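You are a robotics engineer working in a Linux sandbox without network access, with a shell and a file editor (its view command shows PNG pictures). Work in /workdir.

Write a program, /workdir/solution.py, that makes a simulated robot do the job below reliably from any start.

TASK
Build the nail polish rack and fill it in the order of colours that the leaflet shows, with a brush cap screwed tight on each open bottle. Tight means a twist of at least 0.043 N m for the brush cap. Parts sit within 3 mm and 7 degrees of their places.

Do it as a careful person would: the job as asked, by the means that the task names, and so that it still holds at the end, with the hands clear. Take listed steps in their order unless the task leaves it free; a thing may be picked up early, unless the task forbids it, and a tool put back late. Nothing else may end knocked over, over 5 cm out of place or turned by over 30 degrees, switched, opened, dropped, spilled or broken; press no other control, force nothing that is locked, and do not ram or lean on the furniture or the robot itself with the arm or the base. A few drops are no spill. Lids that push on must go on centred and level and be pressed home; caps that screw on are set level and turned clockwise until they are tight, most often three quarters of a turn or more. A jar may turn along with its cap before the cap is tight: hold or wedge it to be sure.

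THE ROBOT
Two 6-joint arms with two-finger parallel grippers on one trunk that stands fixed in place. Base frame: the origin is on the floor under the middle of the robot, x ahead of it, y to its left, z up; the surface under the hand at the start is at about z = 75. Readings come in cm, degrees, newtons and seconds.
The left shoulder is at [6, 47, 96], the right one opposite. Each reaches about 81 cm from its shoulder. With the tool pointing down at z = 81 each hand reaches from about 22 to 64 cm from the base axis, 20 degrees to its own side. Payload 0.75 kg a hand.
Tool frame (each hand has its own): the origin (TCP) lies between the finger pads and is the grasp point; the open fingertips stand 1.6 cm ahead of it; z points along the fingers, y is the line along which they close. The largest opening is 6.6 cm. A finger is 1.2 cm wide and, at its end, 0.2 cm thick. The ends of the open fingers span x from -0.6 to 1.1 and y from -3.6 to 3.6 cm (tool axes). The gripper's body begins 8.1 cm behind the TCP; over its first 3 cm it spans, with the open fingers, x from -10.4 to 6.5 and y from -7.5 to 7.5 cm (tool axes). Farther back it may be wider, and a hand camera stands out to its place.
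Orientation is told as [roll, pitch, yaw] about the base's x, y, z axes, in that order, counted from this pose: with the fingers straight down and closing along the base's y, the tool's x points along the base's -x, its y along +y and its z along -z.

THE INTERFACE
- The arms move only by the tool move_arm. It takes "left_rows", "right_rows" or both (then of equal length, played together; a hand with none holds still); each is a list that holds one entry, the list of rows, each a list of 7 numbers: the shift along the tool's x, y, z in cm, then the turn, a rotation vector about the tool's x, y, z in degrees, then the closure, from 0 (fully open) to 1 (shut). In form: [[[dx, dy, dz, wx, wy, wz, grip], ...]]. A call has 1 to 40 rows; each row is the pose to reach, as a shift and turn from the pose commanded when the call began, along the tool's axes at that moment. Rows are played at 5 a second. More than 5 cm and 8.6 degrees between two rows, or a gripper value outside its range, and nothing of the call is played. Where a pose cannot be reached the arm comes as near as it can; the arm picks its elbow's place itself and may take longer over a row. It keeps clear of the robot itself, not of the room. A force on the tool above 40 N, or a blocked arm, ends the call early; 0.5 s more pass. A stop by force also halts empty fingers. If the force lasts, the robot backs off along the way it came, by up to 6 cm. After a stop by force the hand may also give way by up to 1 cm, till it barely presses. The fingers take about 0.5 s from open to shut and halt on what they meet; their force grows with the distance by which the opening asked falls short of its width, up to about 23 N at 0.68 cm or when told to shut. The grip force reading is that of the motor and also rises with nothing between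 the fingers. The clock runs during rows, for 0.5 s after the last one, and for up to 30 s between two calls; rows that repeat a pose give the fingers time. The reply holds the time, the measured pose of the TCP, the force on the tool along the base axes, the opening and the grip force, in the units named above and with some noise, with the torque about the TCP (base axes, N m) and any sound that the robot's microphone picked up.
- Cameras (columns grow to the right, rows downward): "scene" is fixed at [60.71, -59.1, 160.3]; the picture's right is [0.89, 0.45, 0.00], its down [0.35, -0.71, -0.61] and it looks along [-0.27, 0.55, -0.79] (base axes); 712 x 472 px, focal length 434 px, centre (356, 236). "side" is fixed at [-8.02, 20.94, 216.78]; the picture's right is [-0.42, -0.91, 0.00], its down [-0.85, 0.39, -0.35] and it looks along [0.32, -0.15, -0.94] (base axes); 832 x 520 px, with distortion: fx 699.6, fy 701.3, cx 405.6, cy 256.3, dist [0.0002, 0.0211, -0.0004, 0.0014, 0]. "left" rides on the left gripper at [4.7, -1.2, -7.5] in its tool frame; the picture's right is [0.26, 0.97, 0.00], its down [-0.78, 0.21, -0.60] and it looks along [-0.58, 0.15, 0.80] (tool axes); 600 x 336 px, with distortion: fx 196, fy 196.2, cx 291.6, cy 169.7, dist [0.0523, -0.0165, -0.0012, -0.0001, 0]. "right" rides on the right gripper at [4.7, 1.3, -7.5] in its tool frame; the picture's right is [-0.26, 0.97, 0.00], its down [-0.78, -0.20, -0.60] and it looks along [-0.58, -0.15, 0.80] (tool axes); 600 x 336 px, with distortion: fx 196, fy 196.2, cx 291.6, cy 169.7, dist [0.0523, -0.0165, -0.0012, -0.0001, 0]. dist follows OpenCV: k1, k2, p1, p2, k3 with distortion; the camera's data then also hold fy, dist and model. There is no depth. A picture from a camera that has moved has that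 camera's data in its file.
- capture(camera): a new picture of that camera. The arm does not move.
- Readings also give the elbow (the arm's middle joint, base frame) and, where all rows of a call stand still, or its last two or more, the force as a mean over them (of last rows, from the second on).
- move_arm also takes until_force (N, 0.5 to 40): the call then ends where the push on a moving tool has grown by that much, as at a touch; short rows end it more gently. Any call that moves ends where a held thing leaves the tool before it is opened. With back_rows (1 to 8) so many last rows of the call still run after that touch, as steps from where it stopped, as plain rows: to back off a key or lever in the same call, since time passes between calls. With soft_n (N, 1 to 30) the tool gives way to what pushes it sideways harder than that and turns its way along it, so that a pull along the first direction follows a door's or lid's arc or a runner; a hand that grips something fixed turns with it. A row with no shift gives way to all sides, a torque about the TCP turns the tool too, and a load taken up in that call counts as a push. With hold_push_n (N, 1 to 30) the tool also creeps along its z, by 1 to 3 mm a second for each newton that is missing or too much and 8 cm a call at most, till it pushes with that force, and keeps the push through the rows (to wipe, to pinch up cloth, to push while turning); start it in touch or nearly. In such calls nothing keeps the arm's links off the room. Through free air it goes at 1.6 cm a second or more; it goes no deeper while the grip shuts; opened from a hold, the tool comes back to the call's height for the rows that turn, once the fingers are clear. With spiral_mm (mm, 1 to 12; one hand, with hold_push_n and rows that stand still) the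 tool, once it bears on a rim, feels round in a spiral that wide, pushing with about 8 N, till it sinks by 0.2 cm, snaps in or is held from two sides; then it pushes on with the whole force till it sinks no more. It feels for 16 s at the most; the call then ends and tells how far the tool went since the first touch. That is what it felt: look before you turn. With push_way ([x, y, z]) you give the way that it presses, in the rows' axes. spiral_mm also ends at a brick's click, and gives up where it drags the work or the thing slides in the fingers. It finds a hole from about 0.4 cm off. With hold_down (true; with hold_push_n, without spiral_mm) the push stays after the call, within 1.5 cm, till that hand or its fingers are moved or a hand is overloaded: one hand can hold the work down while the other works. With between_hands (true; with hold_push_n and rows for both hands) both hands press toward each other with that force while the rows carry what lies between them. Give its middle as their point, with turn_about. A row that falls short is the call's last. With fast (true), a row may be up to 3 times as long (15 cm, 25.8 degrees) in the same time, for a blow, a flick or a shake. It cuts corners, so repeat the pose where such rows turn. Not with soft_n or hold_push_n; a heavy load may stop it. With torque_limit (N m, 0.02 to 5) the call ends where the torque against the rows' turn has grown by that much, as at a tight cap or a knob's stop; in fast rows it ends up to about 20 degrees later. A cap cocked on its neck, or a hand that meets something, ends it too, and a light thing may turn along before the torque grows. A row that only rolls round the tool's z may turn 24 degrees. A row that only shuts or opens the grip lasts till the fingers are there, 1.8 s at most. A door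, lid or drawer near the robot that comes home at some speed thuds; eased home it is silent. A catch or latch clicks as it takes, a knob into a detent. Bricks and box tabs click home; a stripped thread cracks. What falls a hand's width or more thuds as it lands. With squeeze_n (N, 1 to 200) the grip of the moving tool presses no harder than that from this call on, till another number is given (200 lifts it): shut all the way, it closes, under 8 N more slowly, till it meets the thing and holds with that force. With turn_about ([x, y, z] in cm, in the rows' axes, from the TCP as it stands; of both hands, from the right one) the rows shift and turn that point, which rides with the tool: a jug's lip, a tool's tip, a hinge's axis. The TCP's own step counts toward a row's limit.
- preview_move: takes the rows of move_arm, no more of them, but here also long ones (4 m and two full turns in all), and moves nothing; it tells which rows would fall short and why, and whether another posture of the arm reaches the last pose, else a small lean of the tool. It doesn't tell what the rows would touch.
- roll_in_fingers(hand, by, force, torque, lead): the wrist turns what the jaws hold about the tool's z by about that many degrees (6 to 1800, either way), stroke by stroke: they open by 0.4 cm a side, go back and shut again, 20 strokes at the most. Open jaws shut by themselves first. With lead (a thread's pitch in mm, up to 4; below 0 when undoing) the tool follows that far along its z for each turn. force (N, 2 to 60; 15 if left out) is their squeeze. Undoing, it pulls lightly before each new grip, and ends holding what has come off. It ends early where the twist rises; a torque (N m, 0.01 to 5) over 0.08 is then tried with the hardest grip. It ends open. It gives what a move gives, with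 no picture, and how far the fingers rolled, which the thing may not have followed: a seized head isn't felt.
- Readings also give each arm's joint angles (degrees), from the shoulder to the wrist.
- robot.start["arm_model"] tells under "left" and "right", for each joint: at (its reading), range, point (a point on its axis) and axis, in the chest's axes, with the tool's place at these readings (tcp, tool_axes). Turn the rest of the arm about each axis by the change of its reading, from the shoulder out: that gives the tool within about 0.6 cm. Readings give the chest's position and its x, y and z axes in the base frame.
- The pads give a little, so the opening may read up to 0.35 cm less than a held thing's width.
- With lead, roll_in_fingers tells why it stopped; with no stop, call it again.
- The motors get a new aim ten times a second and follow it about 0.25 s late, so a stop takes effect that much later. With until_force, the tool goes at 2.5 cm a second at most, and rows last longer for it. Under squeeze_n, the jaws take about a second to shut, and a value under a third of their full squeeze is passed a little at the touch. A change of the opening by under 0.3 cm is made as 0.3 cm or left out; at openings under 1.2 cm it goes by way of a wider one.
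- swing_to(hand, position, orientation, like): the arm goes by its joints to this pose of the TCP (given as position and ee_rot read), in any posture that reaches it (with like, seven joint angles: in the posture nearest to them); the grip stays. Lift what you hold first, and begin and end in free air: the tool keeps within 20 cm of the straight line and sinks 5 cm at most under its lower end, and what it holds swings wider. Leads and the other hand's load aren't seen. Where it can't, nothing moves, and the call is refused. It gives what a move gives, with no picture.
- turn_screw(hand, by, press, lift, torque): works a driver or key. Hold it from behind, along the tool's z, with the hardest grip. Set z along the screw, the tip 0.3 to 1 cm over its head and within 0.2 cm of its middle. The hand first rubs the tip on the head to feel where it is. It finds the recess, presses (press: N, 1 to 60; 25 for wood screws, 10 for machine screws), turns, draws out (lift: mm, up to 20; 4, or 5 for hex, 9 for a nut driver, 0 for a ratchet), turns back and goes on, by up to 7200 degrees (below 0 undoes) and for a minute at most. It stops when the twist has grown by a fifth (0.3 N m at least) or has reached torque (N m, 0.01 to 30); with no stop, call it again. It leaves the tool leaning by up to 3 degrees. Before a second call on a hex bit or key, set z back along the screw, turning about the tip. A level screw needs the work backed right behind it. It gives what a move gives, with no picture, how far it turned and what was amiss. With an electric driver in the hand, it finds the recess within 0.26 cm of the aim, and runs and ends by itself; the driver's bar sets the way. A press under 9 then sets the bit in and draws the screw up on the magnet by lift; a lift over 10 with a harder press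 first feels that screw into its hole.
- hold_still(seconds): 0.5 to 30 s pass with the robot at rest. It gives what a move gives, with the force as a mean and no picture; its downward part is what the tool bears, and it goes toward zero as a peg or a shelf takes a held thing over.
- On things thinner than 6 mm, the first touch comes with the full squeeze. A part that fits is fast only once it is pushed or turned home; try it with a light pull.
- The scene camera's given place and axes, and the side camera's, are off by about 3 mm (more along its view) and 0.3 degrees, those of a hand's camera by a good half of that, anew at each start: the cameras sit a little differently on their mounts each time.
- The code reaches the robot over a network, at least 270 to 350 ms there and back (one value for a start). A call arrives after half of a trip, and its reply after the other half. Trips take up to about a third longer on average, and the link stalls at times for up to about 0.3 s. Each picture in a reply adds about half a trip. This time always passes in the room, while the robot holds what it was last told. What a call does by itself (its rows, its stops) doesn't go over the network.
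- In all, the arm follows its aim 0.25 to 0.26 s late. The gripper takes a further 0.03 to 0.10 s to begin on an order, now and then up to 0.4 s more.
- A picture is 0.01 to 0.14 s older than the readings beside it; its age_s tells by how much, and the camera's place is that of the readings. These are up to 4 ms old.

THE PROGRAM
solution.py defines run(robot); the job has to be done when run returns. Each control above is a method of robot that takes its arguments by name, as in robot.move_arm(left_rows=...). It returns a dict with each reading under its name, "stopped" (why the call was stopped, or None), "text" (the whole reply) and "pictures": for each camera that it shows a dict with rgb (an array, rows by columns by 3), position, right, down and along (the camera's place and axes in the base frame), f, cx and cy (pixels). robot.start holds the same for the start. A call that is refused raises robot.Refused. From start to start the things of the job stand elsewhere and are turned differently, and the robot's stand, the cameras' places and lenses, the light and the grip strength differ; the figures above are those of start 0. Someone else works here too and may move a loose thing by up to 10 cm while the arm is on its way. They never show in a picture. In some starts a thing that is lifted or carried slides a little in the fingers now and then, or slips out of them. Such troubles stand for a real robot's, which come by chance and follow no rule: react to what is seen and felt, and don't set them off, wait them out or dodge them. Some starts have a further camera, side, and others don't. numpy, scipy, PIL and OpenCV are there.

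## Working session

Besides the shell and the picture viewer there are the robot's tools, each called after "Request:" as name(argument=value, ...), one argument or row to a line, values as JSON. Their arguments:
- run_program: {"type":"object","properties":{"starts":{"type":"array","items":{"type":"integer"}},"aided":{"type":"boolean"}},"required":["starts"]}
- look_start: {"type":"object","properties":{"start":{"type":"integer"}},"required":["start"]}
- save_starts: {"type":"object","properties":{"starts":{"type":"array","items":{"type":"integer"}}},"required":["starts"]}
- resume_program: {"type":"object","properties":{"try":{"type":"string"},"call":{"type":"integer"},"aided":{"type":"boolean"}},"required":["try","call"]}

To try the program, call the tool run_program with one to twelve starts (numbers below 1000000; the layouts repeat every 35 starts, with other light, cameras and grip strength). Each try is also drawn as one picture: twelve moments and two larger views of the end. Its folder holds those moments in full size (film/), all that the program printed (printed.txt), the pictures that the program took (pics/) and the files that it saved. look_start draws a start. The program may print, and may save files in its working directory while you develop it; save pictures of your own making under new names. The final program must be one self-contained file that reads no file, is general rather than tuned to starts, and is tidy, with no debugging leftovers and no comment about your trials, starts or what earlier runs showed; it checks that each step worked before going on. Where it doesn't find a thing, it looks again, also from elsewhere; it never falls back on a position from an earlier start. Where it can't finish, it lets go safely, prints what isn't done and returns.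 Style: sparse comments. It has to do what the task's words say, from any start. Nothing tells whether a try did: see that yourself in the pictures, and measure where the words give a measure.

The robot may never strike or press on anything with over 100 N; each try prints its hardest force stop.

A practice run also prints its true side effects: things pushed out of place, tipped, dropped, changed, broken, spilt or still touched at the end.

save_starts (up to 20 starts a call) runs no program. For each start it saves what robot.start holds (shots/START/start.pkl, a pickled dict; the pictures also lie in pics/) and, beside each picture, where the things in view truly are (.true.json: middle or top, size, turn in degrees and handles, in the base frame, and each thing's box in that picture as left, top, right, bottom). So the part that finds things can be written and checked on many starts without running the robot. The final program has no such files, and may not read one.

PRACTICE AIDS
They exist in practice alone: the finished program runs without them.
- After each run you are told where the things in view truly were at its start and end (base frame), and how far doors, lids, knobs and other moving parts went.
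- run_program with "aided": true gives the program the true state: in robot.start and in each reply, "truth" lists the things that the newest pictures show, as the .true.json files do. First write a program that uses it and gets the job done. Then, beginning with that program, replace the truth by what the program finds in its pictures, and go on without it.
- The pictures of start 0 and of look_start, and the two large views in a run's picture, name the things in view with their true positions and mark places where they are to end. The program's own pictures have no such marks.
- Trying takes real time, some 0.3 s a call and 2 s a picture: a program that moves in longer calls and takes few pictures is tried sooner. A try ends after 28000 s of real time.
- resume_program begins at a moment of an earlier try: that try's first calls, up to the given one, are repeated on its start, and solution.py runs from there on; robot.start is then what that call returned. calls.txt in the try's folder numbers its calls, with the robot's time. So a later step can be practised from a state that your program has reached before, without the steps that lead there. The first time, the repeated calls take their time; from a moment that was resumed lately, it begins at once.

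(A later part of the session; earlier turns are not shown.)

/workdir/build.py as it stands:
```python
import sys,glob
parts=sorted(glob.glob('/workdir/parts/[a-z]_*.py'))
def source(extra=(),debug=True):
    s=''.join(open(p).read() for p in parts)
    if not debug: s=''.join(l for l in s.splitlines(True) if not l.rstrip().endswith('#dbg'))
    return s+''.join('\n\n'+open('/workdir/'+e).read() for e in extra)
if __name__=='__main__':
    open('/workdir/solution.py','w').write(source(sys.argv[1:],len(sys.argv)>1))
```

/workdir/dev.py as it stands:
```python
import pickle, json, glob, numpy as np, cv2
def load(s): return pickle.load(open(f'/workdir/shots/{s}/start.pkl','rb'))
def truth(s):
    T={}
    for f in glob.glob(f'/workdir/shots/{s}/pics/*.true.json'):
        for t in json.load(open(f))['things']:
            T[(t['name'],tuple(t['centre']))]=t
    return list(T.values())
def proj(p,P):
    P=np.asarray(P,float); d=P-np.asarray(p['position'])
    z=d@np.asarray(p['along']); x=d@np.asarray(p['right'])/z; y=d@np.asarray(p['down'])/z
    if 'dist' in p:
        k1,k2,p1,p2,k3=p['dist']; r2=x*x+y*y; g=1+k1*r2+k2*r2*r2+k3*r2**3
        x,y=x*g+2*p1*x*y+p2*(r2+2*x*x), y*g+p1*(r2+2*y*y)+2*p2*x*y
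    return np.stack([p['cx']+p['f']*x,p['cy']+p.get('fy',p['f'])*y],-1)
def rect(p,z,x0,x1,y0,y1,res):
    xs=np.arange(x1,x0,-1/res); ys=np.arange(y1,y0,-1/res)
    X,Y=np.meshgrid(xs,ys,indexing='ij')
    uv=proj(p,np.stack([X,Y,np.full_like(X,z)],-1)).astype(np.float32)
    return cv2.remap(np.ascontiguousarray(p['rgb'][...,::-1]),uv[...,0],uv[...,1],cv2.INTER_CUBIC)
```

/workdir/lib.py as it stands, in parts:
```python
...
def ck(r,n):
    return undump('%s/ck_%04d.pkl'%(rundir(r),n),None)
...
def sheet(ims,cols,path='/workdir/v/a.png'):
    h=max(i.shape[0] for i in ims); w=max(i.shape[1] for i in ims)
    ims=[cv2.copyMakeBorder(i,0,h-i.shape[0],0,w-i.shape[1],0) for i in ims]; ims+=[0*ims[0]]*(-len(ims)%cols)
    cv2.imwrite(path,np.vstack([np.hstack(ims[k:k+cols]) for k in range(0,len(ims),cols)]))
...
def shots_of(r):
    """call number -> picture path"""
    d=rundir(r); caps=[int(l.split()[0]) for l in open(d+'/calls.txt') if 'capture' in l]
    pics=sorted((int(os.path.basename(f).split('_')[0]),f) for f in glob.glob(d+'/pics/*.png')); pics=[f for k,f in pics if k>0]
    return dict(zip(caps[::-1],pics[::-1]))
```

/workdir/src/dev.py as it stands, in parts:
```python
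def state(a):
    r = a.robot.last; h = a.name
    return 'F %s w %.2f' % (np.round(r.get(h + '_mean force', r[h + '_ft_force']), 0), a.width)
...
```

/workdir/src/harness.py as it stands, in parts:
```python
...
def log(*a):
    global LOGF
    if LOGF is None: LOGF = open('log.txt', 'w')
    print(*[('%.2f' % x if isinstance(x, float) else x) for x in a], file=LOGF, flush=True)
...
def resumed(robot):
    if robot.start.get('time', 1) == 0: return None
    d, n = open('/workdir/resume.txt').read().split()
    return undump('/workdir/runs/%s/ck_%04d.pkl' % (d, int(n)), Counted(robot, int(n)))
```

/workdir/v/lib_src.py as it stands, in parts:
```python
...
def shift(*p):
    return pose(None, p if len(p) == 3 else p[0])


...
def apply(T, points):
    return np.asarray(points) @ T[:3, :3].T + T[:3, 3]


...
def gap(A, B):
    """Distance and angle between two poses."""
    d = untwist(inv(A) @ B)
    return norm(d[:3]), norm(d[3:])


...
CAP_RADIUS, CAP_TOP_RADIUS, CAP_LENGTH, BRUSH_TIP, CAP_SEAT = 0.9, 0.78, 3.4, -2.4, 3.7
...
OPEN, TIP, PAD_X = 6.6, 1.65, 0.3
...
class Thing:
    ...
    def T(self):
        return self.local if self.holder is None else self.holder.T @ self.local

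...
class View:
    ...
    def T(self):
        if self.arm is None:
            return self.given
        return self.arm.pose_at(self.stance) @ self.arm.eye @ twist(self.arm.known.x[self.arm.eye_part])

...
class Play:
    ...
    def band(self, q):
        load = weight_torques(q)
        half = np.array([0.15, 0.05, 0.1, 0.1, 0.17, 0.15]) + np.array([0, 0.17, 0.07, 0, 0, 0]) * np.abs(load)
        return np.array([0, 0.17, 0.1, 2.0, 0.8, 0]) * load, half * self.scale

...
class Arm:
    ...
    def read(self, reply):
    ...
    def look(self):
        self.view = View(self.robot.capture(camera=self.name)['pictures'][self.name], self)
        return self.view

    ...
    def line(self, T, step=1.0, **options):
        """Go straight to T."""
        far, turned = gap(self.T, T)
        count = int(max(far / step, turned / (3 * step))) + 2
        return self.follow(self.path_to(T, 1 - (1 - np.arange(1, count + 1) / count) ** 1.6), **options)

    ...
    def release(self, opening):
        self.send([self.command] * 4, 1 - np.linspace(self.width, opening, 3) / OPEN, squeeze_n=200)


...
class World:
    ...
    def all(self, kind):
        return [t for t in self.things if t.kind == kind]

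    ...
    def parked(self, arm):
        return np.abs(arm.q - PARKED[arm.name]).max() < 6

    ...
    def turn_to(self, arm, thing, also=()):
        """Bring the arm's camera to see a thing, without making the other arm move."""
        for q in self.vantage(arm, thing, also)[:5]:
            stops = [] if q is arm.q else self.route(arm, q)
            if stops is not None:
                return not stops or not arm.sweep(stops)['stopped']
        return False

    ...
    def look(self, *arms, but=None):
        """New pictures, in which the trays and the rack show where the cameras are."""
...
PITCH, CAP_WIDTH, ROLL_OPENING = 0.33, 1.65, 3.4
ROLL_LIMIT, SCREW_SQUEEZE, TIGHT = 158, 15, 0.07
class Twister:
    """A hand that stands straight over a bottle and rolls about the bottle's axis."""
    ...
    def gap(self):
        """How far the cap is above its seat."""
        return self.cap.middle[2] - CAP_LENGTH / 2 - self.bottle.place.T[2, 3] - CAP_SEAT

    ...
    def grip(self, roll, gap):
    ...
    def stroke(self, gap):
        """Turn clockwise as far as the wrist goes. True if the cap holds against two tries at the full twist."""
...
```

View /workdir/v/a.png

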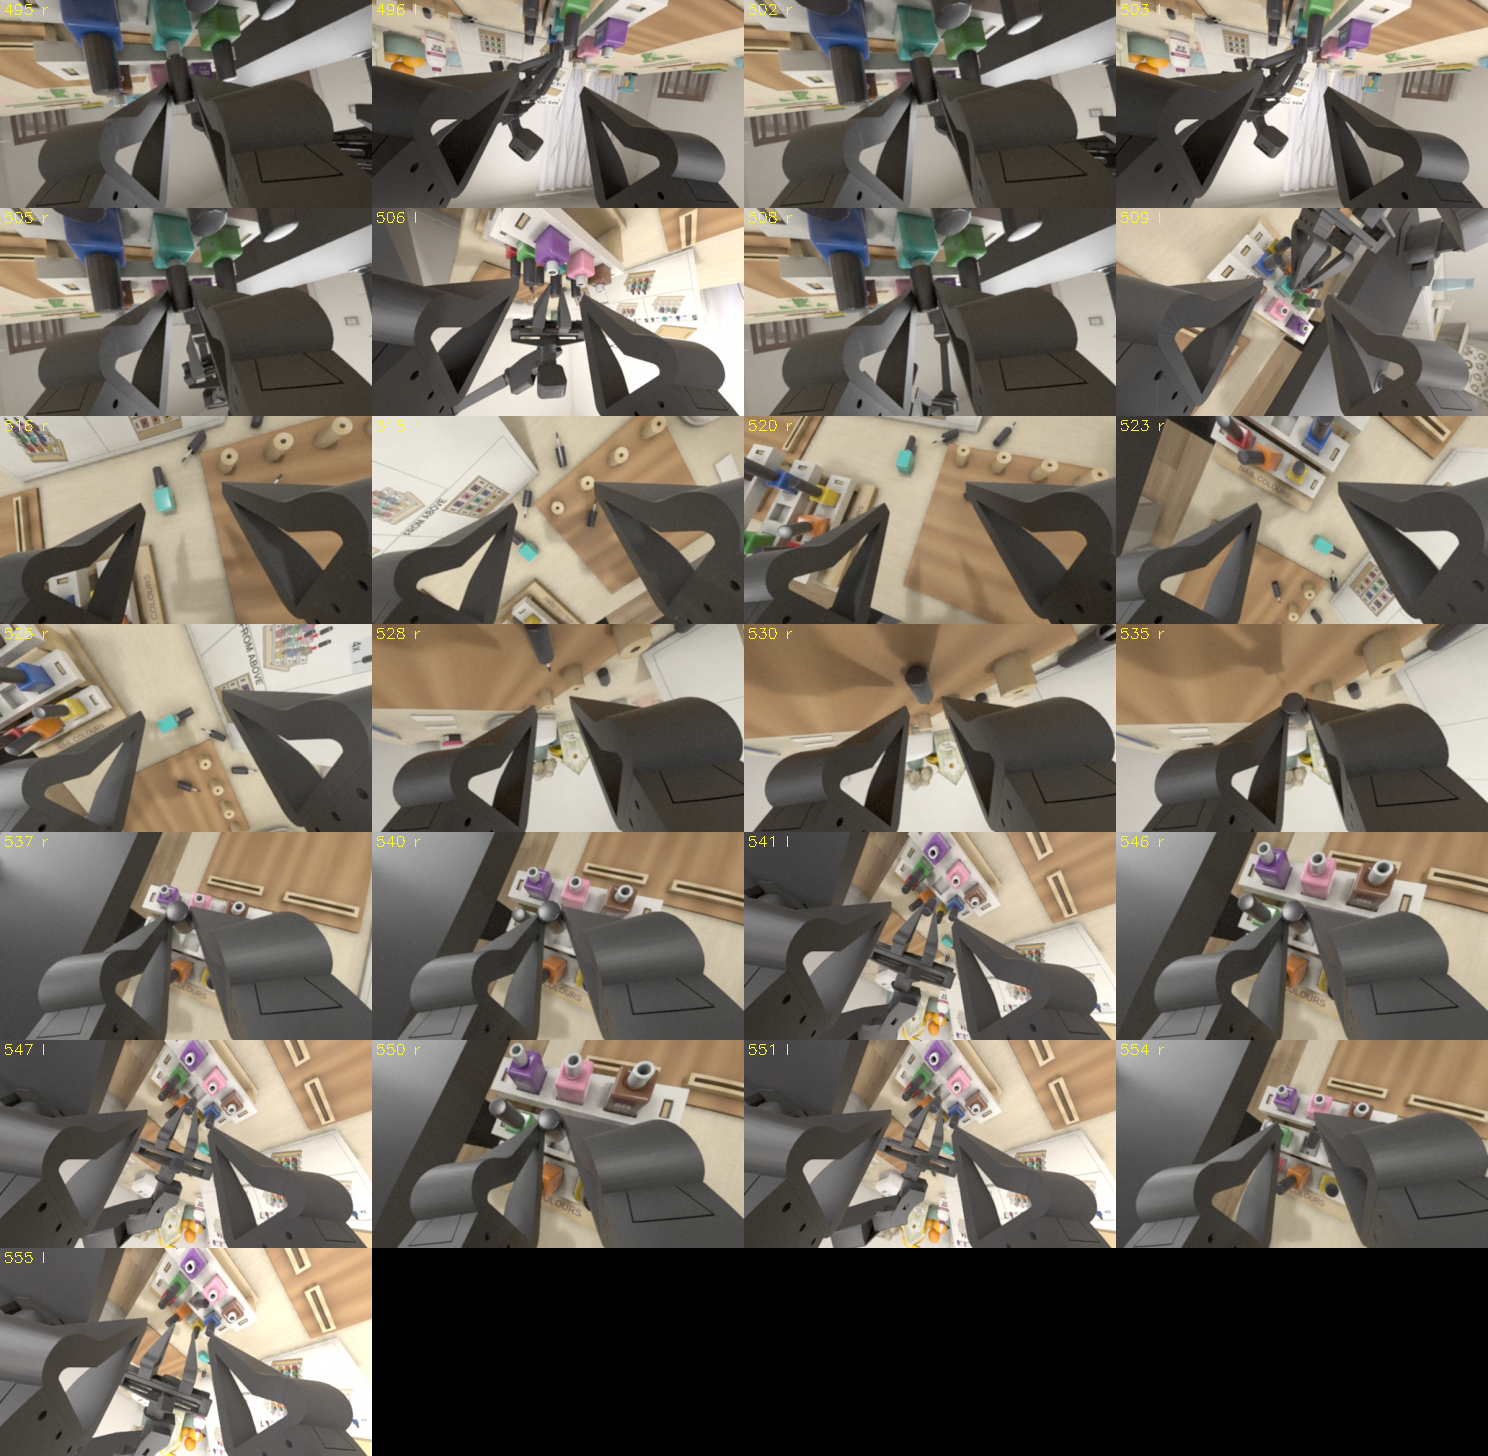

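```bash
cd /workdir; cat > v/sm.py <<'EOF'
# ./py v/sm.py cols scale x0 x1 y0 y1 RUN:a-b ...
from lib import *
cols=int(sys.argv[1]); k=float(sys.argv[2]); box=[int(x) for x in sys.argv[3:7]]; ims=[]
for spec in sys.argv[7:]:
    r,ab=spec.split(':'); a,b=map(int,ab.split('-')); S=shots_of(r); row=[]
    for n in sorted(S):
        if a<=n<=b:
            im=cv2.imread(S[n])[box[2]:box[3],box[0]:box[1]]
            im=np.uint8(255*(im/255.)**.65); im=cv2.resize(im,None,fx=k,fy=k,interpolation=cv2.INTER_AREA if k<1 else cv2.INTER_CUBIC); cv2.putText(im,'%s %d %s'%(r.split('start')[1],n,os.path.basename(S[n]).split('_')[1][0]),(3,14),0,.5,(0,255,255),1); row.append(im)
    ims+=row[:cols]+[0*row[0]]*(cols-len(row[:cols]))
sheet(ims,cols)
EOF
./py v/sm.py 5 1.1 170 430 0 190 041_start13:899-920 041_start23:590-620 041_start34:886-905 041_start31:726-760 041_start32:604-622;  ./lc 041_start34 "== ck 88" 22 "^at grasp|pinned" | cut -c1-400;  ./lc 041_start23 "== ck 6" 12 "^at grasp|pinned" | cut -c1-400; ./lc 041_start13 "== ck 899" 12 "^at grasp|pinned" | cut -c1-400
```

```text
== ck 887 carried cap t=1862| cap b1.7 n43 s0.53 x1 | pink b0.5 n18 s0.77 x1 
twister [.01 -.04 .43] .70| cap b1.7 n39 s0.10 x2 NO| cap b5.6 n39 s0.15 x1 NO
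TROUBLE the cap is not where it was 901
== ck 901 trouble t=1913| cap b1.9 n79 s0.09 x2 NO| cap b9.4 n79 s0.27 x22 NO
find cap True [22.49 -5.72 76.05] 67.79
LEG cap right 6.09 6.09 True w 1.70 tilts 45.70 37.16 [.09 2.5 .6 2.9 ] [23.74 -6.68 76.7 ] 67.79
missed [-.05 .02 .01 .02 -.05 . ] 1.70 .00
TROUBLE the cap is not between the fingers 926
== ck 926 trouble t=1978| cap b3.1 n23 s0.15 x24 NO| cap b8.4 n23 s0.03 x0 NO
find cap False [. . -100.] .00
find cap False [. . -100.] .00
find cap False [. . -100.] .00
find cap False [. . -100.] .00
find cap False [. . -100.] .00

== ck 69 surveyed t=184
site 7.94 1.58 (array([34.89, .84]), .0, 'left', [])
dragged [.48 .43 -.01] 1.44
== ck 87 dragged t=219
site .12 .12 None
LEG side left .07 .07 True w .60 tilts 7.45 7.50 [.6 2.4 .6 1.8] [37.02 24.44 76.2 ] .23
in hand [-.08 .02 -.01 .16 -1.53 -.04] [.02 .07 .1 2.06 .24 .33] .51
hover [.02 -.3 1.63] [.02 .03 .03 .21 .19 .18]
near [-. .1 1.06]
press .50 0 .12 [.04 .02 .52] F [-9. 11. 3.] w .51
press .12 1.00 .00 [.06 .03 .3 ] F [-3. 2. 6.] w .51
press -.10 1.00 .00 [.13 -.06 .22] F [1. -2. 6.] w .51
tail: invalid number of lines: ‘+’
```

View /workdir/v/a.png

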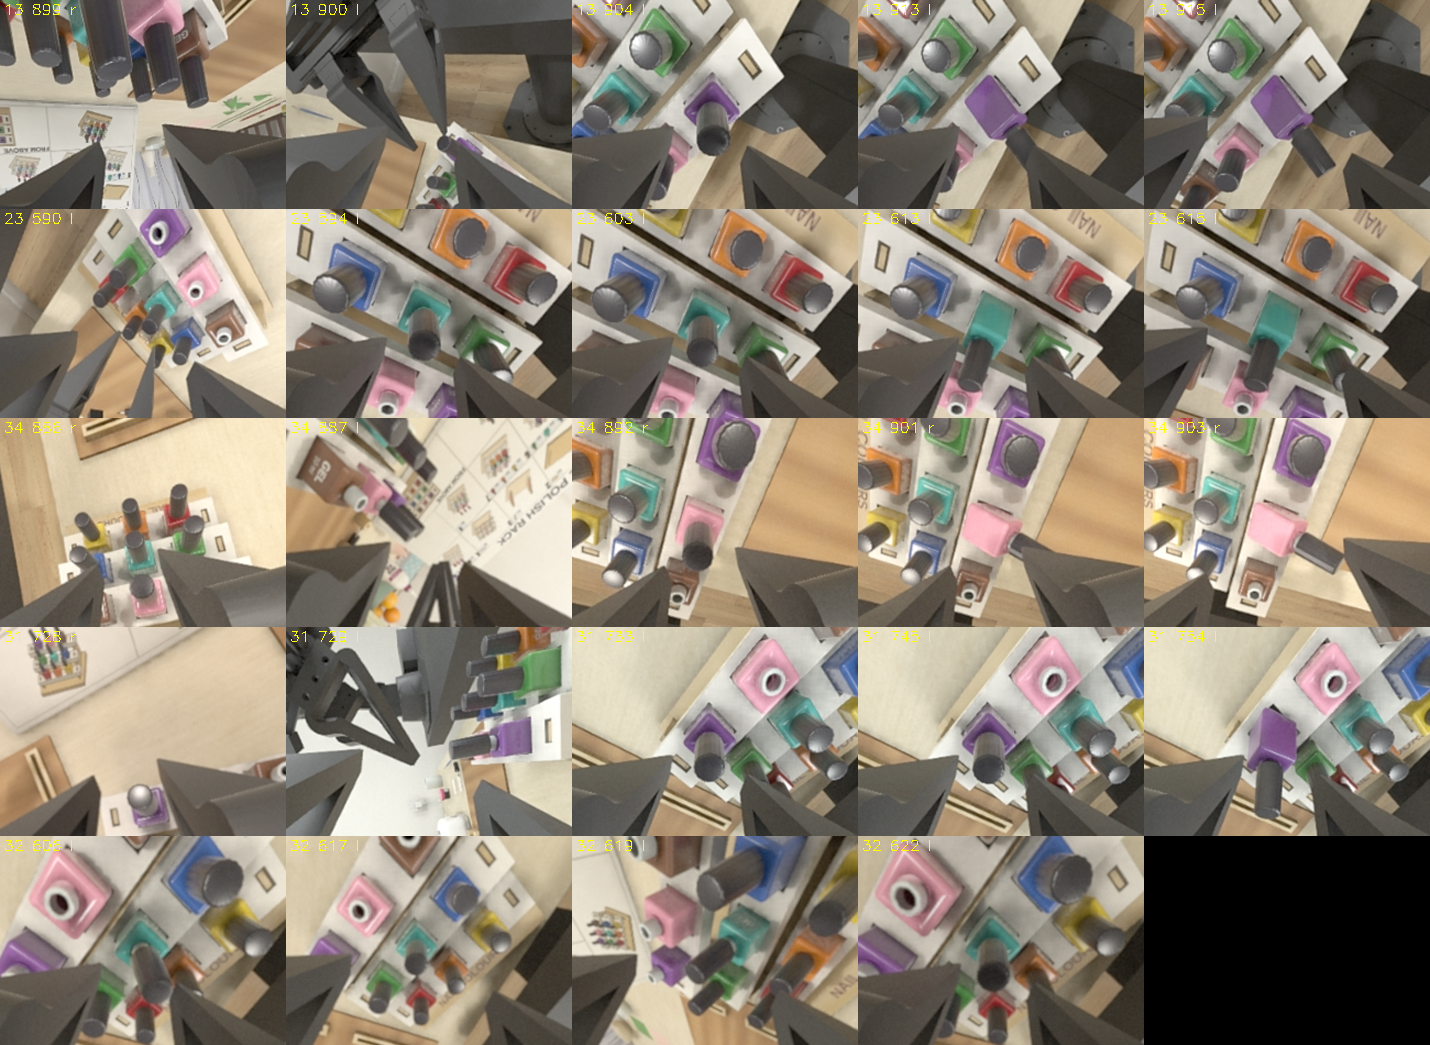

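```bash
cd /workdir; grep "== ck" runs/041_start23/log.txt | sed -n '18,30p'; cat > v/q1.py <<'EOF'
from lib import *
for r,a,b in (('041_start23',603,613),('041_start34',887,901),('041_start31',745,754),('041_start13',900,913),('041_start29',1045,1058)):
    for n in (a,b):
        try: J=ck(r,n)
        except Exception as e: print(r,n,e); continue
        W=J.world
        for arm in W.arms.values():
            if not W.parked(arm): print(r,n,arm.name,arm.T[:3,3],'q',arm.q,'tool',W.known.x[arm.part][18:],'scale',arm.play.scale, 'half',arm.play.band(arm.q)[1])
EOF
./py v/q1.py; cat build.py
```

```text
== ck 519 carried orange bottle t=1113 cpu=48
== ck 551 carried red bottle t=1176 cpu=52
== ck 590 carried cap t=1255 cpu=55
== ck 603 stroke t=1307 cpu=55
== ck 613 trouble t=1342 cpu=55
== ck 642 trouble t=1415 cpu=61
== ck 693 trouble t=1513 cpu=68
== ck 746 trouble t=1628 cpu=75
== ck 746 trouble t=1628 cpu=75
== ck 746 trouble t=1628 cpu=75
== ck 746 trouble t=1628 cpu=75
== ck 746 trouble t=1628 cpu=75
== ck 746 trouble t=1628 cpu=76
041_start23 603 left [35.31  2.21 90.66] q [ -56.73   40.62   57.99    1.28   82.93 -158.1 ] tool [ 0.01  0.01 -0.02 -0.18 -0.04  0.76] scale [0.79 0.81 1.31 1.13 1.43 1.19] half [0.12 1.26 0.47 0.11 0.24 0.18]
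041_start23 613 left [35.39  2.21 91.58] q [ -56.72   38.95   59.22    1.37   81.71 -158.01] tool [ 0.01  0.01 -0.02 -0.17 -0.04  0.75] scale [0.79 0.79 1.21 1.13 1.36 1.19] half [0.12 1.22 0.44 0.11 0.23 0.18]
041_start34 887 left [23.91 -2.67 95.28] q [-89.72  38.15  77.55  66.83  83.21 -46.31] tool [ 0.02  0.02  0.04 -0.04  0.02 -1.25] scale [0.97 0.81 1.47 1.22 1.52 1.07] half [0.15 1.2  0.49 0.12 0.26 0.16]
041_start34 887 right [34.52 -5.31 95.39] q [ 45.65  12.33 106.69  52.64  32.84  98.59] tool [ 0.01 -0.03  0.    0.31 -0.01  3.04] scale [0.99 0.92 0.89 1.23 1.31 1.  ] half [0.15 1.04 0.32 0.12 0.22 0.15]
041_start34 901 right [34.75 -4.35 94.57] q [  56.32   31.7    65.55    0.5    79.2  -157.91] tool [ 0.01 -0.03  0.    0.31 -0.01  3.04] scale [0.98 0.83 0.94 1.21 1.34 1.01] half [0.15 1.21 0.34 0.12 0.23 0.15]
041_start31 745 left [37.35  2.19 93.25] q [ -55.68   42.05   50.19    1.61   86.68 -157.96] tool [ 0.02  0.01  0.03 -0.06  0.03 -1.43] scale [1.08 0.85 1.08 1.04 1.22 0.8 ] half [0.16 1.35 0.39 0.1  0.21 0.12]
041_start31 754 left [37.35  2.17 94.08] q [ -55.54   40.78   50.9     1.22   86.   -158.04] tool [ 0.02  0.01  0.02 -0.06  0.03 -1.44] scale [1.08 0.78 1.18 1.04 1.26 0.8 ] half [0.16 1.23 0.43 0.1  0.21 0.12]
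041_start13 900 left [ 36.22   7.76 102.62] q [-32.05  25.46  74.78 -55.15  87.14 -21.77] tool [ 0.01 -0.    0.05 -0.01 -0.05  1.19] scale [1.18 0.72 1.26 0.79 1.52 1.17] half [0.18 0.96 0.45 0.08 0.26 0.18]
041_start13 900 right [33.4   1.35 95.22] q [ 68.39  19.78 100.24 -64.24  27.27  78.14] tool [ 0.   -0.    0.05  0.21  0.11  0.69] scale [1.08 0.81 1.42 1.35 1.61 1.05] half [0.16 1.04 0.52 0.14 0.27 0.16]
041_start13 913 left [33.66  1.57 94.27] q [ -56.83   36.68   57.25   -3.22   85.84 -158.17] tool [ 0.01 -0.    0.05 -0.01 -0.05  1.17] scale [1.18 0.7  1.39 0.81 1.53 1.17] half [0.18 1.06 0.5  0.08 0.26 0.18]
041_start29 1045 right [36.72 -2.52 92.58] q [  57.97   41.28   52.59   -3.92   83.39 -157.78] tool [ 0.01  0.   -0.03  0.09  0.06 -0.28] scale [0.93 0.71 1.46 1.17 1.7  1.23] half [0.14 1.13 0.53 0.12 0.29 0.18]
041_start29 1058 right [36.33 -2.79 91.46] q [  58.54   41.24   54.82   -4.92   82.24 -157.75] tool [ 0.01  0.   -0.03  0.09  0.06 -0.28] scale [0.93 0.72 1.44 1.17 1.68 1.23] half [0.14 1.14 0.52 0.12 0.29 0.18]
import sys,glob
parts=sorted(glob.glob('/workdir/parts/[a-z]_*.py'))
def source(extra=(),debug=True):
    s=''.join(open(p).read() for p in parts)
    if not debug: s=''.join(l for l in s.splitlines(True) if not l.rstrip().endswith('#dbg'))
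    return s+''.join('\n\n'+open('/workdir/'+e).read() for e in extra)
if __name__=='__main__':
    open('/workdir/solution.py','w').write(source(sys.argv[1:],len(sys.argv)>1))
```

```bash
cd /workdir; cat > src/x1.py <<'EOF'
def run(robot):
    global JOB
    JOB = job = resumed(robot); W = job.world
    bottle = [b for b in W.all('bottle') if b.colour == 'teal'][0]
    cap = [c for c in W.all('cap') if c.holder is bottle][0]
    hand = Twister(W, cap, bottle); arm = hand.arm
    send = Arm.send
    def logged(self, commands, grips=None, **o):
        r = send(self, commands, grips, **o)
        if self is arm:
            mid, half = self.play.band(self.q)
            log('send', len(commands), 'pad', apply(self.T, (PAD_X, 0, 0)) - apply(bottle.T, (0, 0, CAP_SEAT + 1.2 + TIP)), 'edge', (self.command - self.q + mid) / half, 'q', self.q, state(self))
        return r
    Arm.send = logged
    gap_ = np.clip(hand.gap(), 0, 1.1)
    hand.grip(-ROLL_LIMIT, gap_)
    hand.stroke(gap_)
    W.turn_to(arm.other, bottle); arm.other.look()
    arm.release(ROLL_OPENING); arm.other.look()
    arm.line(shift(0, 0, 3) @ arm.T, 0.7); arm.other.look()
    print(open('log.txt').read())
EOF
python3 build.py src/harness.py src/x1.py; echo "041_start23 603" > resume.txt
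```

```text
(no output)
```

Request:
resume_program(
  try="041_start23",
  call=603,
)

```text
start 23: the program crashed; ended at 1310 s after 1 calls; force stops 0; side effects: none; picture: runs/042_start23/film.png
truly, at the start (base frame, cm): polish rack base middle [42.1, 7.0, 75.7], turned -3.0 degrees; stepped side middle [36.9, 24.5, 80.1], turned -90.0 degrees; stepped side middle [52.1, 24.5, 80.1], turned -90.0 degrees; pocket tier middle [35.0, 39.5, 76.4], turned -90.0 degrees; pocket tier middle [41.5, 45.8, 76.4], turned -96.0 degrees; pocket tier middle [54.7, 43.0, 76.4], turned -142.0 degrees; polish bottle middle [49.6, -11.0, 79.1], turned -75.0 degrees; polish bottle middle [44.6, -12.4, 79.1], turned 176.0 degrees; polish bottle middle [42.7, -19.5, 79.1], turned 156.0 degrees; polish bottle middle [65.1, -23.9, 76.3], turned 166.0 degrees; polish bottle middle [32.4, -31.5, 78.0], turned 25.0 degrees; polish bottle middle [31.6, -43.0, 76.3], turned -26.0 degrees; polish bottle middle [26.5, -25.2, 76.3], turned -81.0 degrees; polish bottle middle [39.7, -13.1, 78.0], turned -43.0 degrees; polish bottle middle [34.3, -11.6, 78.0], turned -21.0 degrees; brush cap middle [59.2, -7.6, 75.9], turned 142.0 degrees
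truly, at the end (base frame, cm): polish rack base middle [35.3, 1.3, 75.7], turned -2.0 degrees; stepped side middle [43.5, 2.2, 79.9], turned -2.0 degrees; stepped side middle [27.1, 2.7, 79.9], turned -2.0 degrees; pocket tier middle [35.3, 2.4, 81.1], turned 178.0 degrees; pocket tier middle [35.1, -2.2, 78.5], turned -1.0 degrees; pocket tier middle [35.4, 7.1, 83.7], turned -2.0 degrees; polish bottle middle [30.4, -2.1, 81.6], turned 90.0 degrees; polish bottle middle [35.1, -2.2, 81.6], turned -179.0 degrees; polish bottle middle [39.9, -2.3, 81.6], turned -1.0 degrees; polish bottle middle [30.5, 2.6, 84.2], turned 89.0 degrees; polish bottle middle [35.3, 2.3, 83.1], turned 178.0 degrees; polish bottle middle [40.0, 2.2, 84.2], turned 178.0 degrees; polish bottle middle [30.6, 7.3, 85.7], turned 88.0 degrees; polish bottle middle [35.5, 7.2, 85.7], turned 88.0 degrees; polish bottle middle [40.3, 6.9, 85.7], turned 89.0 degrees; brush cap middle [59.2, -7.6, 75.9], turned 142.0 degrees
Traceback (most recent call last):
  File "solution.py", line 2950, in run
    hand.grip(-ROLL_LIMIT, gap_)
    ~~~~~~~~~^^^^^^^^^^^^^^^^^^^
  File "solution.py", line 2596, in grip
    arm.line(shift(0, 0, 0.6) @ tool, 0.5)
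    ~~~~~~~~^^^^^^^^^^^^^^^^^^^^^^^^^^^^^^
  File "solution.py", line 1124, in line
    return self.follow(self.path_to(T, 1 - (1 - np.arange(1, count + 1) / count) ** 1.6), **options)
           ~~~~~~~~~~~^^^^^^^^^^^^^^^^^^^^^^^^^^^^^^^^^^^^^^^^^^^^^^^^^^^^^^^^^^^^^^^^^^^^^^^^^^^^^^
  File "solution.py", line 1092, in follow
    reply = self.send(commands[k:k + 40], **options)
  File "solution.py", line 2946, in logged
    log('send', len(commands), 'pad', apply(self.T, (PAD_X, 0, 0)) - apply(bottle.T, (0, 0, CAP_SEAT + 1.2 + TIP)), 'edge', (self.command - self.q + mid) / half, 'q', self.q, state(self))
                                                                                                                                                                               ^^^^^
NameError: name 'state' is not defined. Did you mean: 'take'?
```

```bash
cd /workdir; wc -l solution.py src/harness.py src/x1.py parts/*.py | tail -22; grep -n "def state\|^def run\|^def log\|^def resumed" solution.py src/*.py; ls runs | tail -3
```

```text
  2955 solution.py
    48 src/harness.py
    21 src/x1.py
   191 parts/a_math.py
   176 parts/b_shapes.py
    58 parts/c_gripper.py
   172 parts/d_filter.py
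    56 parts/d_palette.py
   258 parts/e_vision.py
   252 parts/f_arm.py
   258 parts/g_world.py
    70 parts/h_find.py
   165 parts/h_small.py
    58 parts/h_space.py
   296 parts/i_plan.py
   216 parts/j_handle.py
   231 parts/k_survey.py
    92 parts/l_site.py
   100 parts/m_screw.py
   233 parts/n_job.py
  5906 total
solution.py:2874:def run(robot):
solution.py:2888:def log(*a):
solution.py:2929:def resumed(robot):
solution.py:2935:def run(robot):
src/dev.py:1:def state(a):
src/dev.py:27:def run(robot):
src/exp2.py:3:def run(robot):
src/exp3.py:3:def run(robot):
src/exp4.py:3:def run(robot):
src/harness.py:4:def log(*a):
src/harness.py:45:def resumed(robot):
src/x1.py:1:def run(robot):
src/x2.py:1:def run(robot):
src/x3.py:1:def run(robot):
src/x4.py:1:def run(robot):
src/x5.py:1:def run(robot):
src/xc.py:32:def state(a,T=None):
src/y1.py:1:def run(robot):
041_start33
041_start34
042_start23
```

```bash
cd /workdir; python3 build.py src/harness.py src/dev.py src/x1.py; cat resume.txt; python3 -m pyflakes solution.py 2>/dev/null | head
```

```text
041_start23 603
```

Request:
resume_program(
  try="041_start23",
  call=603,
)

```text
start 23: the program ran to its end; ended at 1344 s after 11 calls; force stops 0; side effects: none; picture: runs/043_start23/film.png
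truly, at the start (base frame, cm): polish rack base middle [42.1, 7.0, 75.7], turned -3.0 degrees; stepped side middle [36.9, 24.5, 80.1], turned -90.0 degrees; stepped side middle [52.1, 24.5, 80.1], turned -90.0 degrees; pocket tier middle [35.0, 39.5, 76.4], turned -90.0 degrees; pocket tier middle [41.5, 45.8, 76.4], turned -96.0 degrees; pocket tier middle [54.7, 43.0, 76.4], turned -142.0 degrees; polish bottle middle [49.6, -11.0, 79.1], turned -75.0 degrees; polish bottle middle [44.6, -12.4, 79.1], turned 176.0 degrees; polish bottle middle [42.7, -19.5, 79.1], turned 156.0 degrees; polish bottle middle [65.1, -23.9, 76.3], turned 166.0 degrees; polish bottle middle [32.4, -31.5, 78.0], turned 25.0 degrees; polish bottle middle [31.6, -43.0, 76.3], turned -26.0 degrees; polish bottle middle [26.5, -25.2, 76.3], turned -81.0 degrees; polish bottle middle [39.7, -13.1, 78.0], turned -43.0 degrees; polish bottle middle [34.3, -11.6, 78.0], turned -21.0 degrees; brush cap middle [59.2, -7.6, 75.9], turned 142.0 degrees
truly, at the end (base frame, cm): polish rack base middle [35.3, 1.3, 75.7], turned -2.0 degrees; stepped side middle [43.5, 2.2, 79.9], turned -2.0 degrees; stepped side middle [27.1, 2.7, 79.9], turned -2.0 degrees; pocket tier middle [35.3, 2.4, 81.1], turned 178.0 degrees; pocket tier middle [35.1, -2.2, 78.5], turned -1.0 degrees; pocket tier middle [35.4, 7.1, 83.7], turned -2.0 degrees; polish bottle middle [30.4, -2.1, 81.6], turned 90.0 degrees; polish bottle middle [35.1, -2.2, 81.6], turned -179.0 degrees; polish bottle middle [39.9, -2.3, 81.6], turned -1.0 degrees; polish bottle middle [30.4, 2.6, 84.2], turned 89.0 degrees; polish bottle middle [35.3, 2.3, 83.1], turned 177.0 degrees; polish bottle middle [40.0, 2.2, 84.2], turned 178.0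 degrees; polish bottle middle [30.6, 7.3, 85.7], turned 88.0 degrees; polish bottle middle [35.5, 7.2, 85.7], turned 88.0 degrees; polish bottle middle [40.3, 6.9, 85.7], turned 89.0 degrees; brush cap middle [59.2, -7.6, 75.9], turned 142.0 degrees
send 8 pad [-0.06  0.    0.89] edge [ 2.43  0.95  0.98 -2.65 -1.47  0.9 ] q [ -56.59   41.35   61.59    1.31   78.91 -158.26] F [ 2. -4.  5.] w 3.40
send 3 pad [ 0.07 -0.01  0.95] edge [-0.13 -1.04  0.19  2.33 -0.99  0.02] q [ -56.3    41.34   61.5     0.78   78.79 -158.26] F [-0. -2. -6.] w 3.40
send 5 pad [ 0.14 -0.02  0.35] edge [-1.61  0.83  1.87  1.07 -1.9  -0.29] q [ -56.36   41.84   61.76    1.15   78.11 -158.21] F [ 4. -4.  4.] w 3.40
twister [ 0.1  -0.03 -0.  ] 0.30
send 5 pad [0.07 0.07 0.1 ] edge [-0.82  0.97  0.11 -0.19  0.46 -0.3 ] q [ -56.42   41.76   62.4     1.28   77.61 -158.21] F [ 1. -1.  5.] w 1.70
send 40 pad [ 0.06 -0.02 -0.2 ] edge [ 0.75  0.76  1.09 -2.99 -0.68  4.49] q [-56.89  42.12  62.31   1.65  77.43 157.14] F [  9. -13.  11.] w 1.70
send 4 pad [ 0.05 -0.02 -0.17] edge [ 0.29  0.84  0.84 -1.36 -0.26  2.83] q [-56.83  42.02  62.43   1.47  77.33 157.44] F [-1.  2. -0.] w 3.37
send 7 pad [0.06 0.   2.9 ] edge [-0.01 -0.89 -1.27 -0.13  1.34 -0.07] q [-56.83  40.36  59.49   1.49  81.84 157.45] F [ 2. -4. -6.] w 3.37
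```

```bash
cd /workdir; for s in 13 25 27 28 29 31 32 33 34; do awk '/^LEG cap.* True w/{f=1; s=""; n=split($0,a," "); s="t" int(a[11])} f&&/^(hover|brush|near|press|sunk)/{x=$0; sub(/ F .*/,"",x); s=s "|" x} f&&/^(END|TROUBLE)/{print s "|" $0; f=0}' runs/041_start$s/log.txt | sed -E 's/  */ /g; s/\[ /[/g; s/([ [-])0\./\1./g; s/ unseen//; s/hover (\[[^]]*\]) \[[^]]*\]/H\1/g; s/press [-.0-9]* /p/g; s/near /n/g; s/brush (\[[^]]*\]) \[[^]]*\]/B\1/g; s/ TRUE.*//' | awk -v s=$s '{print s, $0}'; done | awk -F'END cap' '{ if (NF<2) {print substr($0,1,330); next} n=split($2,a," "); if (a[n]+0>4) print substr($0,1,520); else ok++ } END{print ok, "fine"}'
```

```text
25 t58|TROUBLE the cap is not where it was 722
27 t37|H[.15 .05 3.76]|n[-.02 .03 2.93]|p0 .00 [.1 .14 2.81]|p1.50 .20 [.03 -.01 2.78]|p2.50 .20 [.24 -.28 2.29]|B[.2 .11 1.67]|n[.14 .22 1.63]|p0 .00 [.19 .51 1.53]|p1.50 .20 [.17 .12 1.49]|p2.50 .20 [.17 -.08 1.42]|sunk [.2 -.3 1.39] 4.95 1.39|H[-.13 -.05 3.64]|n[.04 .01 3.26]|p0 .00 [-.02 -.09 1.9 ]|B[.23 -1.43 .75]|sunk [.26 -1.45 .77] 14.53 .77|H[-.05 .02 3.26]|n[.04 .14 3.04]|p0 .00 [-.04 .09 2.28]|B[-.1 .1 .67]|n[.02 .16 .77]|p0 .00 [.01 .31 .4 ]|p1.50 .20 [.02 .18 .37]|p2.50 .20 [.03 .12 .39]|sunk [. .18 .4
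27 t57|H[.2 -.21 3.18]|n[-.01 -.06 3.2 ]|p0 .00 [.2 .16 2.91]|p1.50 .20 [.12 -.22 3.69]|p2.50 .20 [.12 -.4 2.74]|sunk [.19 -.45 2.75] 1.35 2.75|H[.15 .04 3.67]|n[-.03 .06 3.34]|p0 .00 [-.13 -. 2.08]|B[-.13 -.05 .43]|n[-.04 -.01 .71]|p0 .00 [.04 .05 .42]|p1.50 .20 [.1 .02 .41]|p2.50 .20 [.17 -.05 .42]|sunk [.14 -.08 .45] .99 .45|END cap [-.27 .31 .2 ] 12.24
27 t59|H[-.24 -.07 3.65]|n[.06 .01 3.17]|p0 .00 [.02 -.11 2.29]|B[-.03 -.13 .51]|n[-.01 -. .45]|p0 .00 [.08 .09 .45]|p1.50 .20 [.01 -.03 .11]|p1.00 .00 [.03 -.01 .09]|p3.00 .00 [-.17 .01 .1 ]|p5.00 .00 [-.41 -. .04]|sunk [-.41 .04 .11] 1.46 .11|END cap [-.15 .01 -.06] 4.15
28 t52|H[-.13 -.09 3.48]|n[-.03 -.02 3.16]|p0 .00 [-.09 -.09 2.09]|B[-.09 -.08 .59]|n[-.04 .02 .79]|p0 .00 [.09 .11 .33]|p1.50 .20 [.04 .03 .32]|p2.50 .20 [-.04 .04 .28]|sunk [-.25 .06 .34] 2.33 .34|END cap [.14 -.1 .34] 12.20
31 t58|TROUBLE the cap is not where it was 771
31 t50|H[-.11 -.05 3.42]|n[.03 .03 3.13]|p0 .00 [.15 .16 2.95]|p1.50 .20 [-.2 .02 2.56]|p2.50 .20 [-.5 -.12 1.49]|B[.01 -.06 .95]|n[-.02 -.02 .85]|p0 .00 [.11 -.01 .18]|p1.00 .00 [.06 -.19 -.34]|sunk [.12 -.24 -.36] .71 -.36|TROUBLE the cap is not where it was 843
31 t35|H[-.1 -.02 3.44]|n[-.04 -.04 3.07]|p0 .00 [-.07 -.01 2.12]|B[.05 . 1.06]|n[-. -.07 .72]|p0 .00 [.15 -.06 .36]|p1.50 .20 [-.08 -.16 -.04]|sunk [-.11 -.21 .11] 1.11 .11|TROUBLE the cap is not where it was 919
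31 t43|H[.02 . 3.59]|n[.01 -.07 3.04]|p0 .00 [.03 .06 2.33]|B[-.01 -.03 .83]|n[-.01 -.04 .83]|p0 .00 [.04 -.09 .15]|p1.00 .00 [-.04 -.29 -.3 ]|sunk [-.11 -.43 -.34] 1.04 -.34|TROUBLE the cap is not where it was 992
31 t43|H[-.08 -.14 3.4 ]|n[.04 -. 3.2 ]|p0 .00 [-.01 -.08 2.23]|B[.04 -.05 .81]|n[.04 -.06 .81]|p0 .00 [.03 .04 .23]|p1.50 .20 [-.18 -.22 -.37]|sunk [-.19 -.33 -.41] 1.03 -.41|TROUBLE the cap is not where it was 1085
32 t52|H[-.03 .08 3.45]|n[. .01 3.04]|p0 .00 [-.03 -.06 2.27]|B[-. -.01 .84]|n[.01 -. .84]|p0 .00 [.05 .08 .28]|p1.50 .20 [-.01 .07 .25]|p2.50 .20 [-.11 .08 .22]|sunk [.23 .04 .45] 12.12 .45|END cap [.05 -.01 .25] 10.25
32 t59|H[-.13 -.17 3.32]|n[-.1 -.02 3.19]|p0 .00 [-.03 .01 2.19]|B[-.1 -.03 .63]|n[-.03 -.02 .62]|p0 .00 [-.04 .07 .35]|p1.50 .20 [-. -.02 .36]|p2.50 .20 [.09 -.03 .34]|sunk [.02 .07 .4 ] 1.50 .40|END cap [.15 -.09 .41] 7.56
33 t53|H[-.14 -.28 3.37]|n[. .01 3.25]|p0 .00 [.06 .11 2.5 ]|p1.50 .20 [.08 -.14 2.1 ]|B[.03 .02 .89]|n[.02 .04 .89]|p0 .00 [.14 .15 .44]|p1.50 .20 [-.04 -.08 .46]|p2.50 .20 [.15 .02 .38]|sunk [.11 -.02 .38] .94 .38|END cap [.18 -.2 .19] 5.18
34 t44|H[-.12 -.05 3.46]|n[.05 -.04 3.1 ]|p0 .00 [-. .04 2.35]|B[-.06 -.04 .68]|n[-.05 -.05 .68]|p0 .00 [.07 .09 .28]|p1.50 .20 [.16 .01 .26]|p2.50 .20 [.15 .02 .26]|sunk [.15 -.17 .3 ] 1.78 .30|END cap [.35 -.09 .19] 6.14
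34 t59|H[.06 -.13 3.52]|n[.05 .02 3.13]|p0 .00 [. -.04 2.17]|B[-. -.03 .7 ]|n[.01 -.03 .7 ]|p0 .00 [.06 .05 .33]|p1.50 .20 [.13 .04 .31]|p2.50 .20 [-.02 -.13 .31]|sunk [-.04 -.04 .33] 1.10 .33|END cap [. -.38 .18] 6.74
34 t37|TROUBLE the cap is not between the fingers 926
24 fine
```

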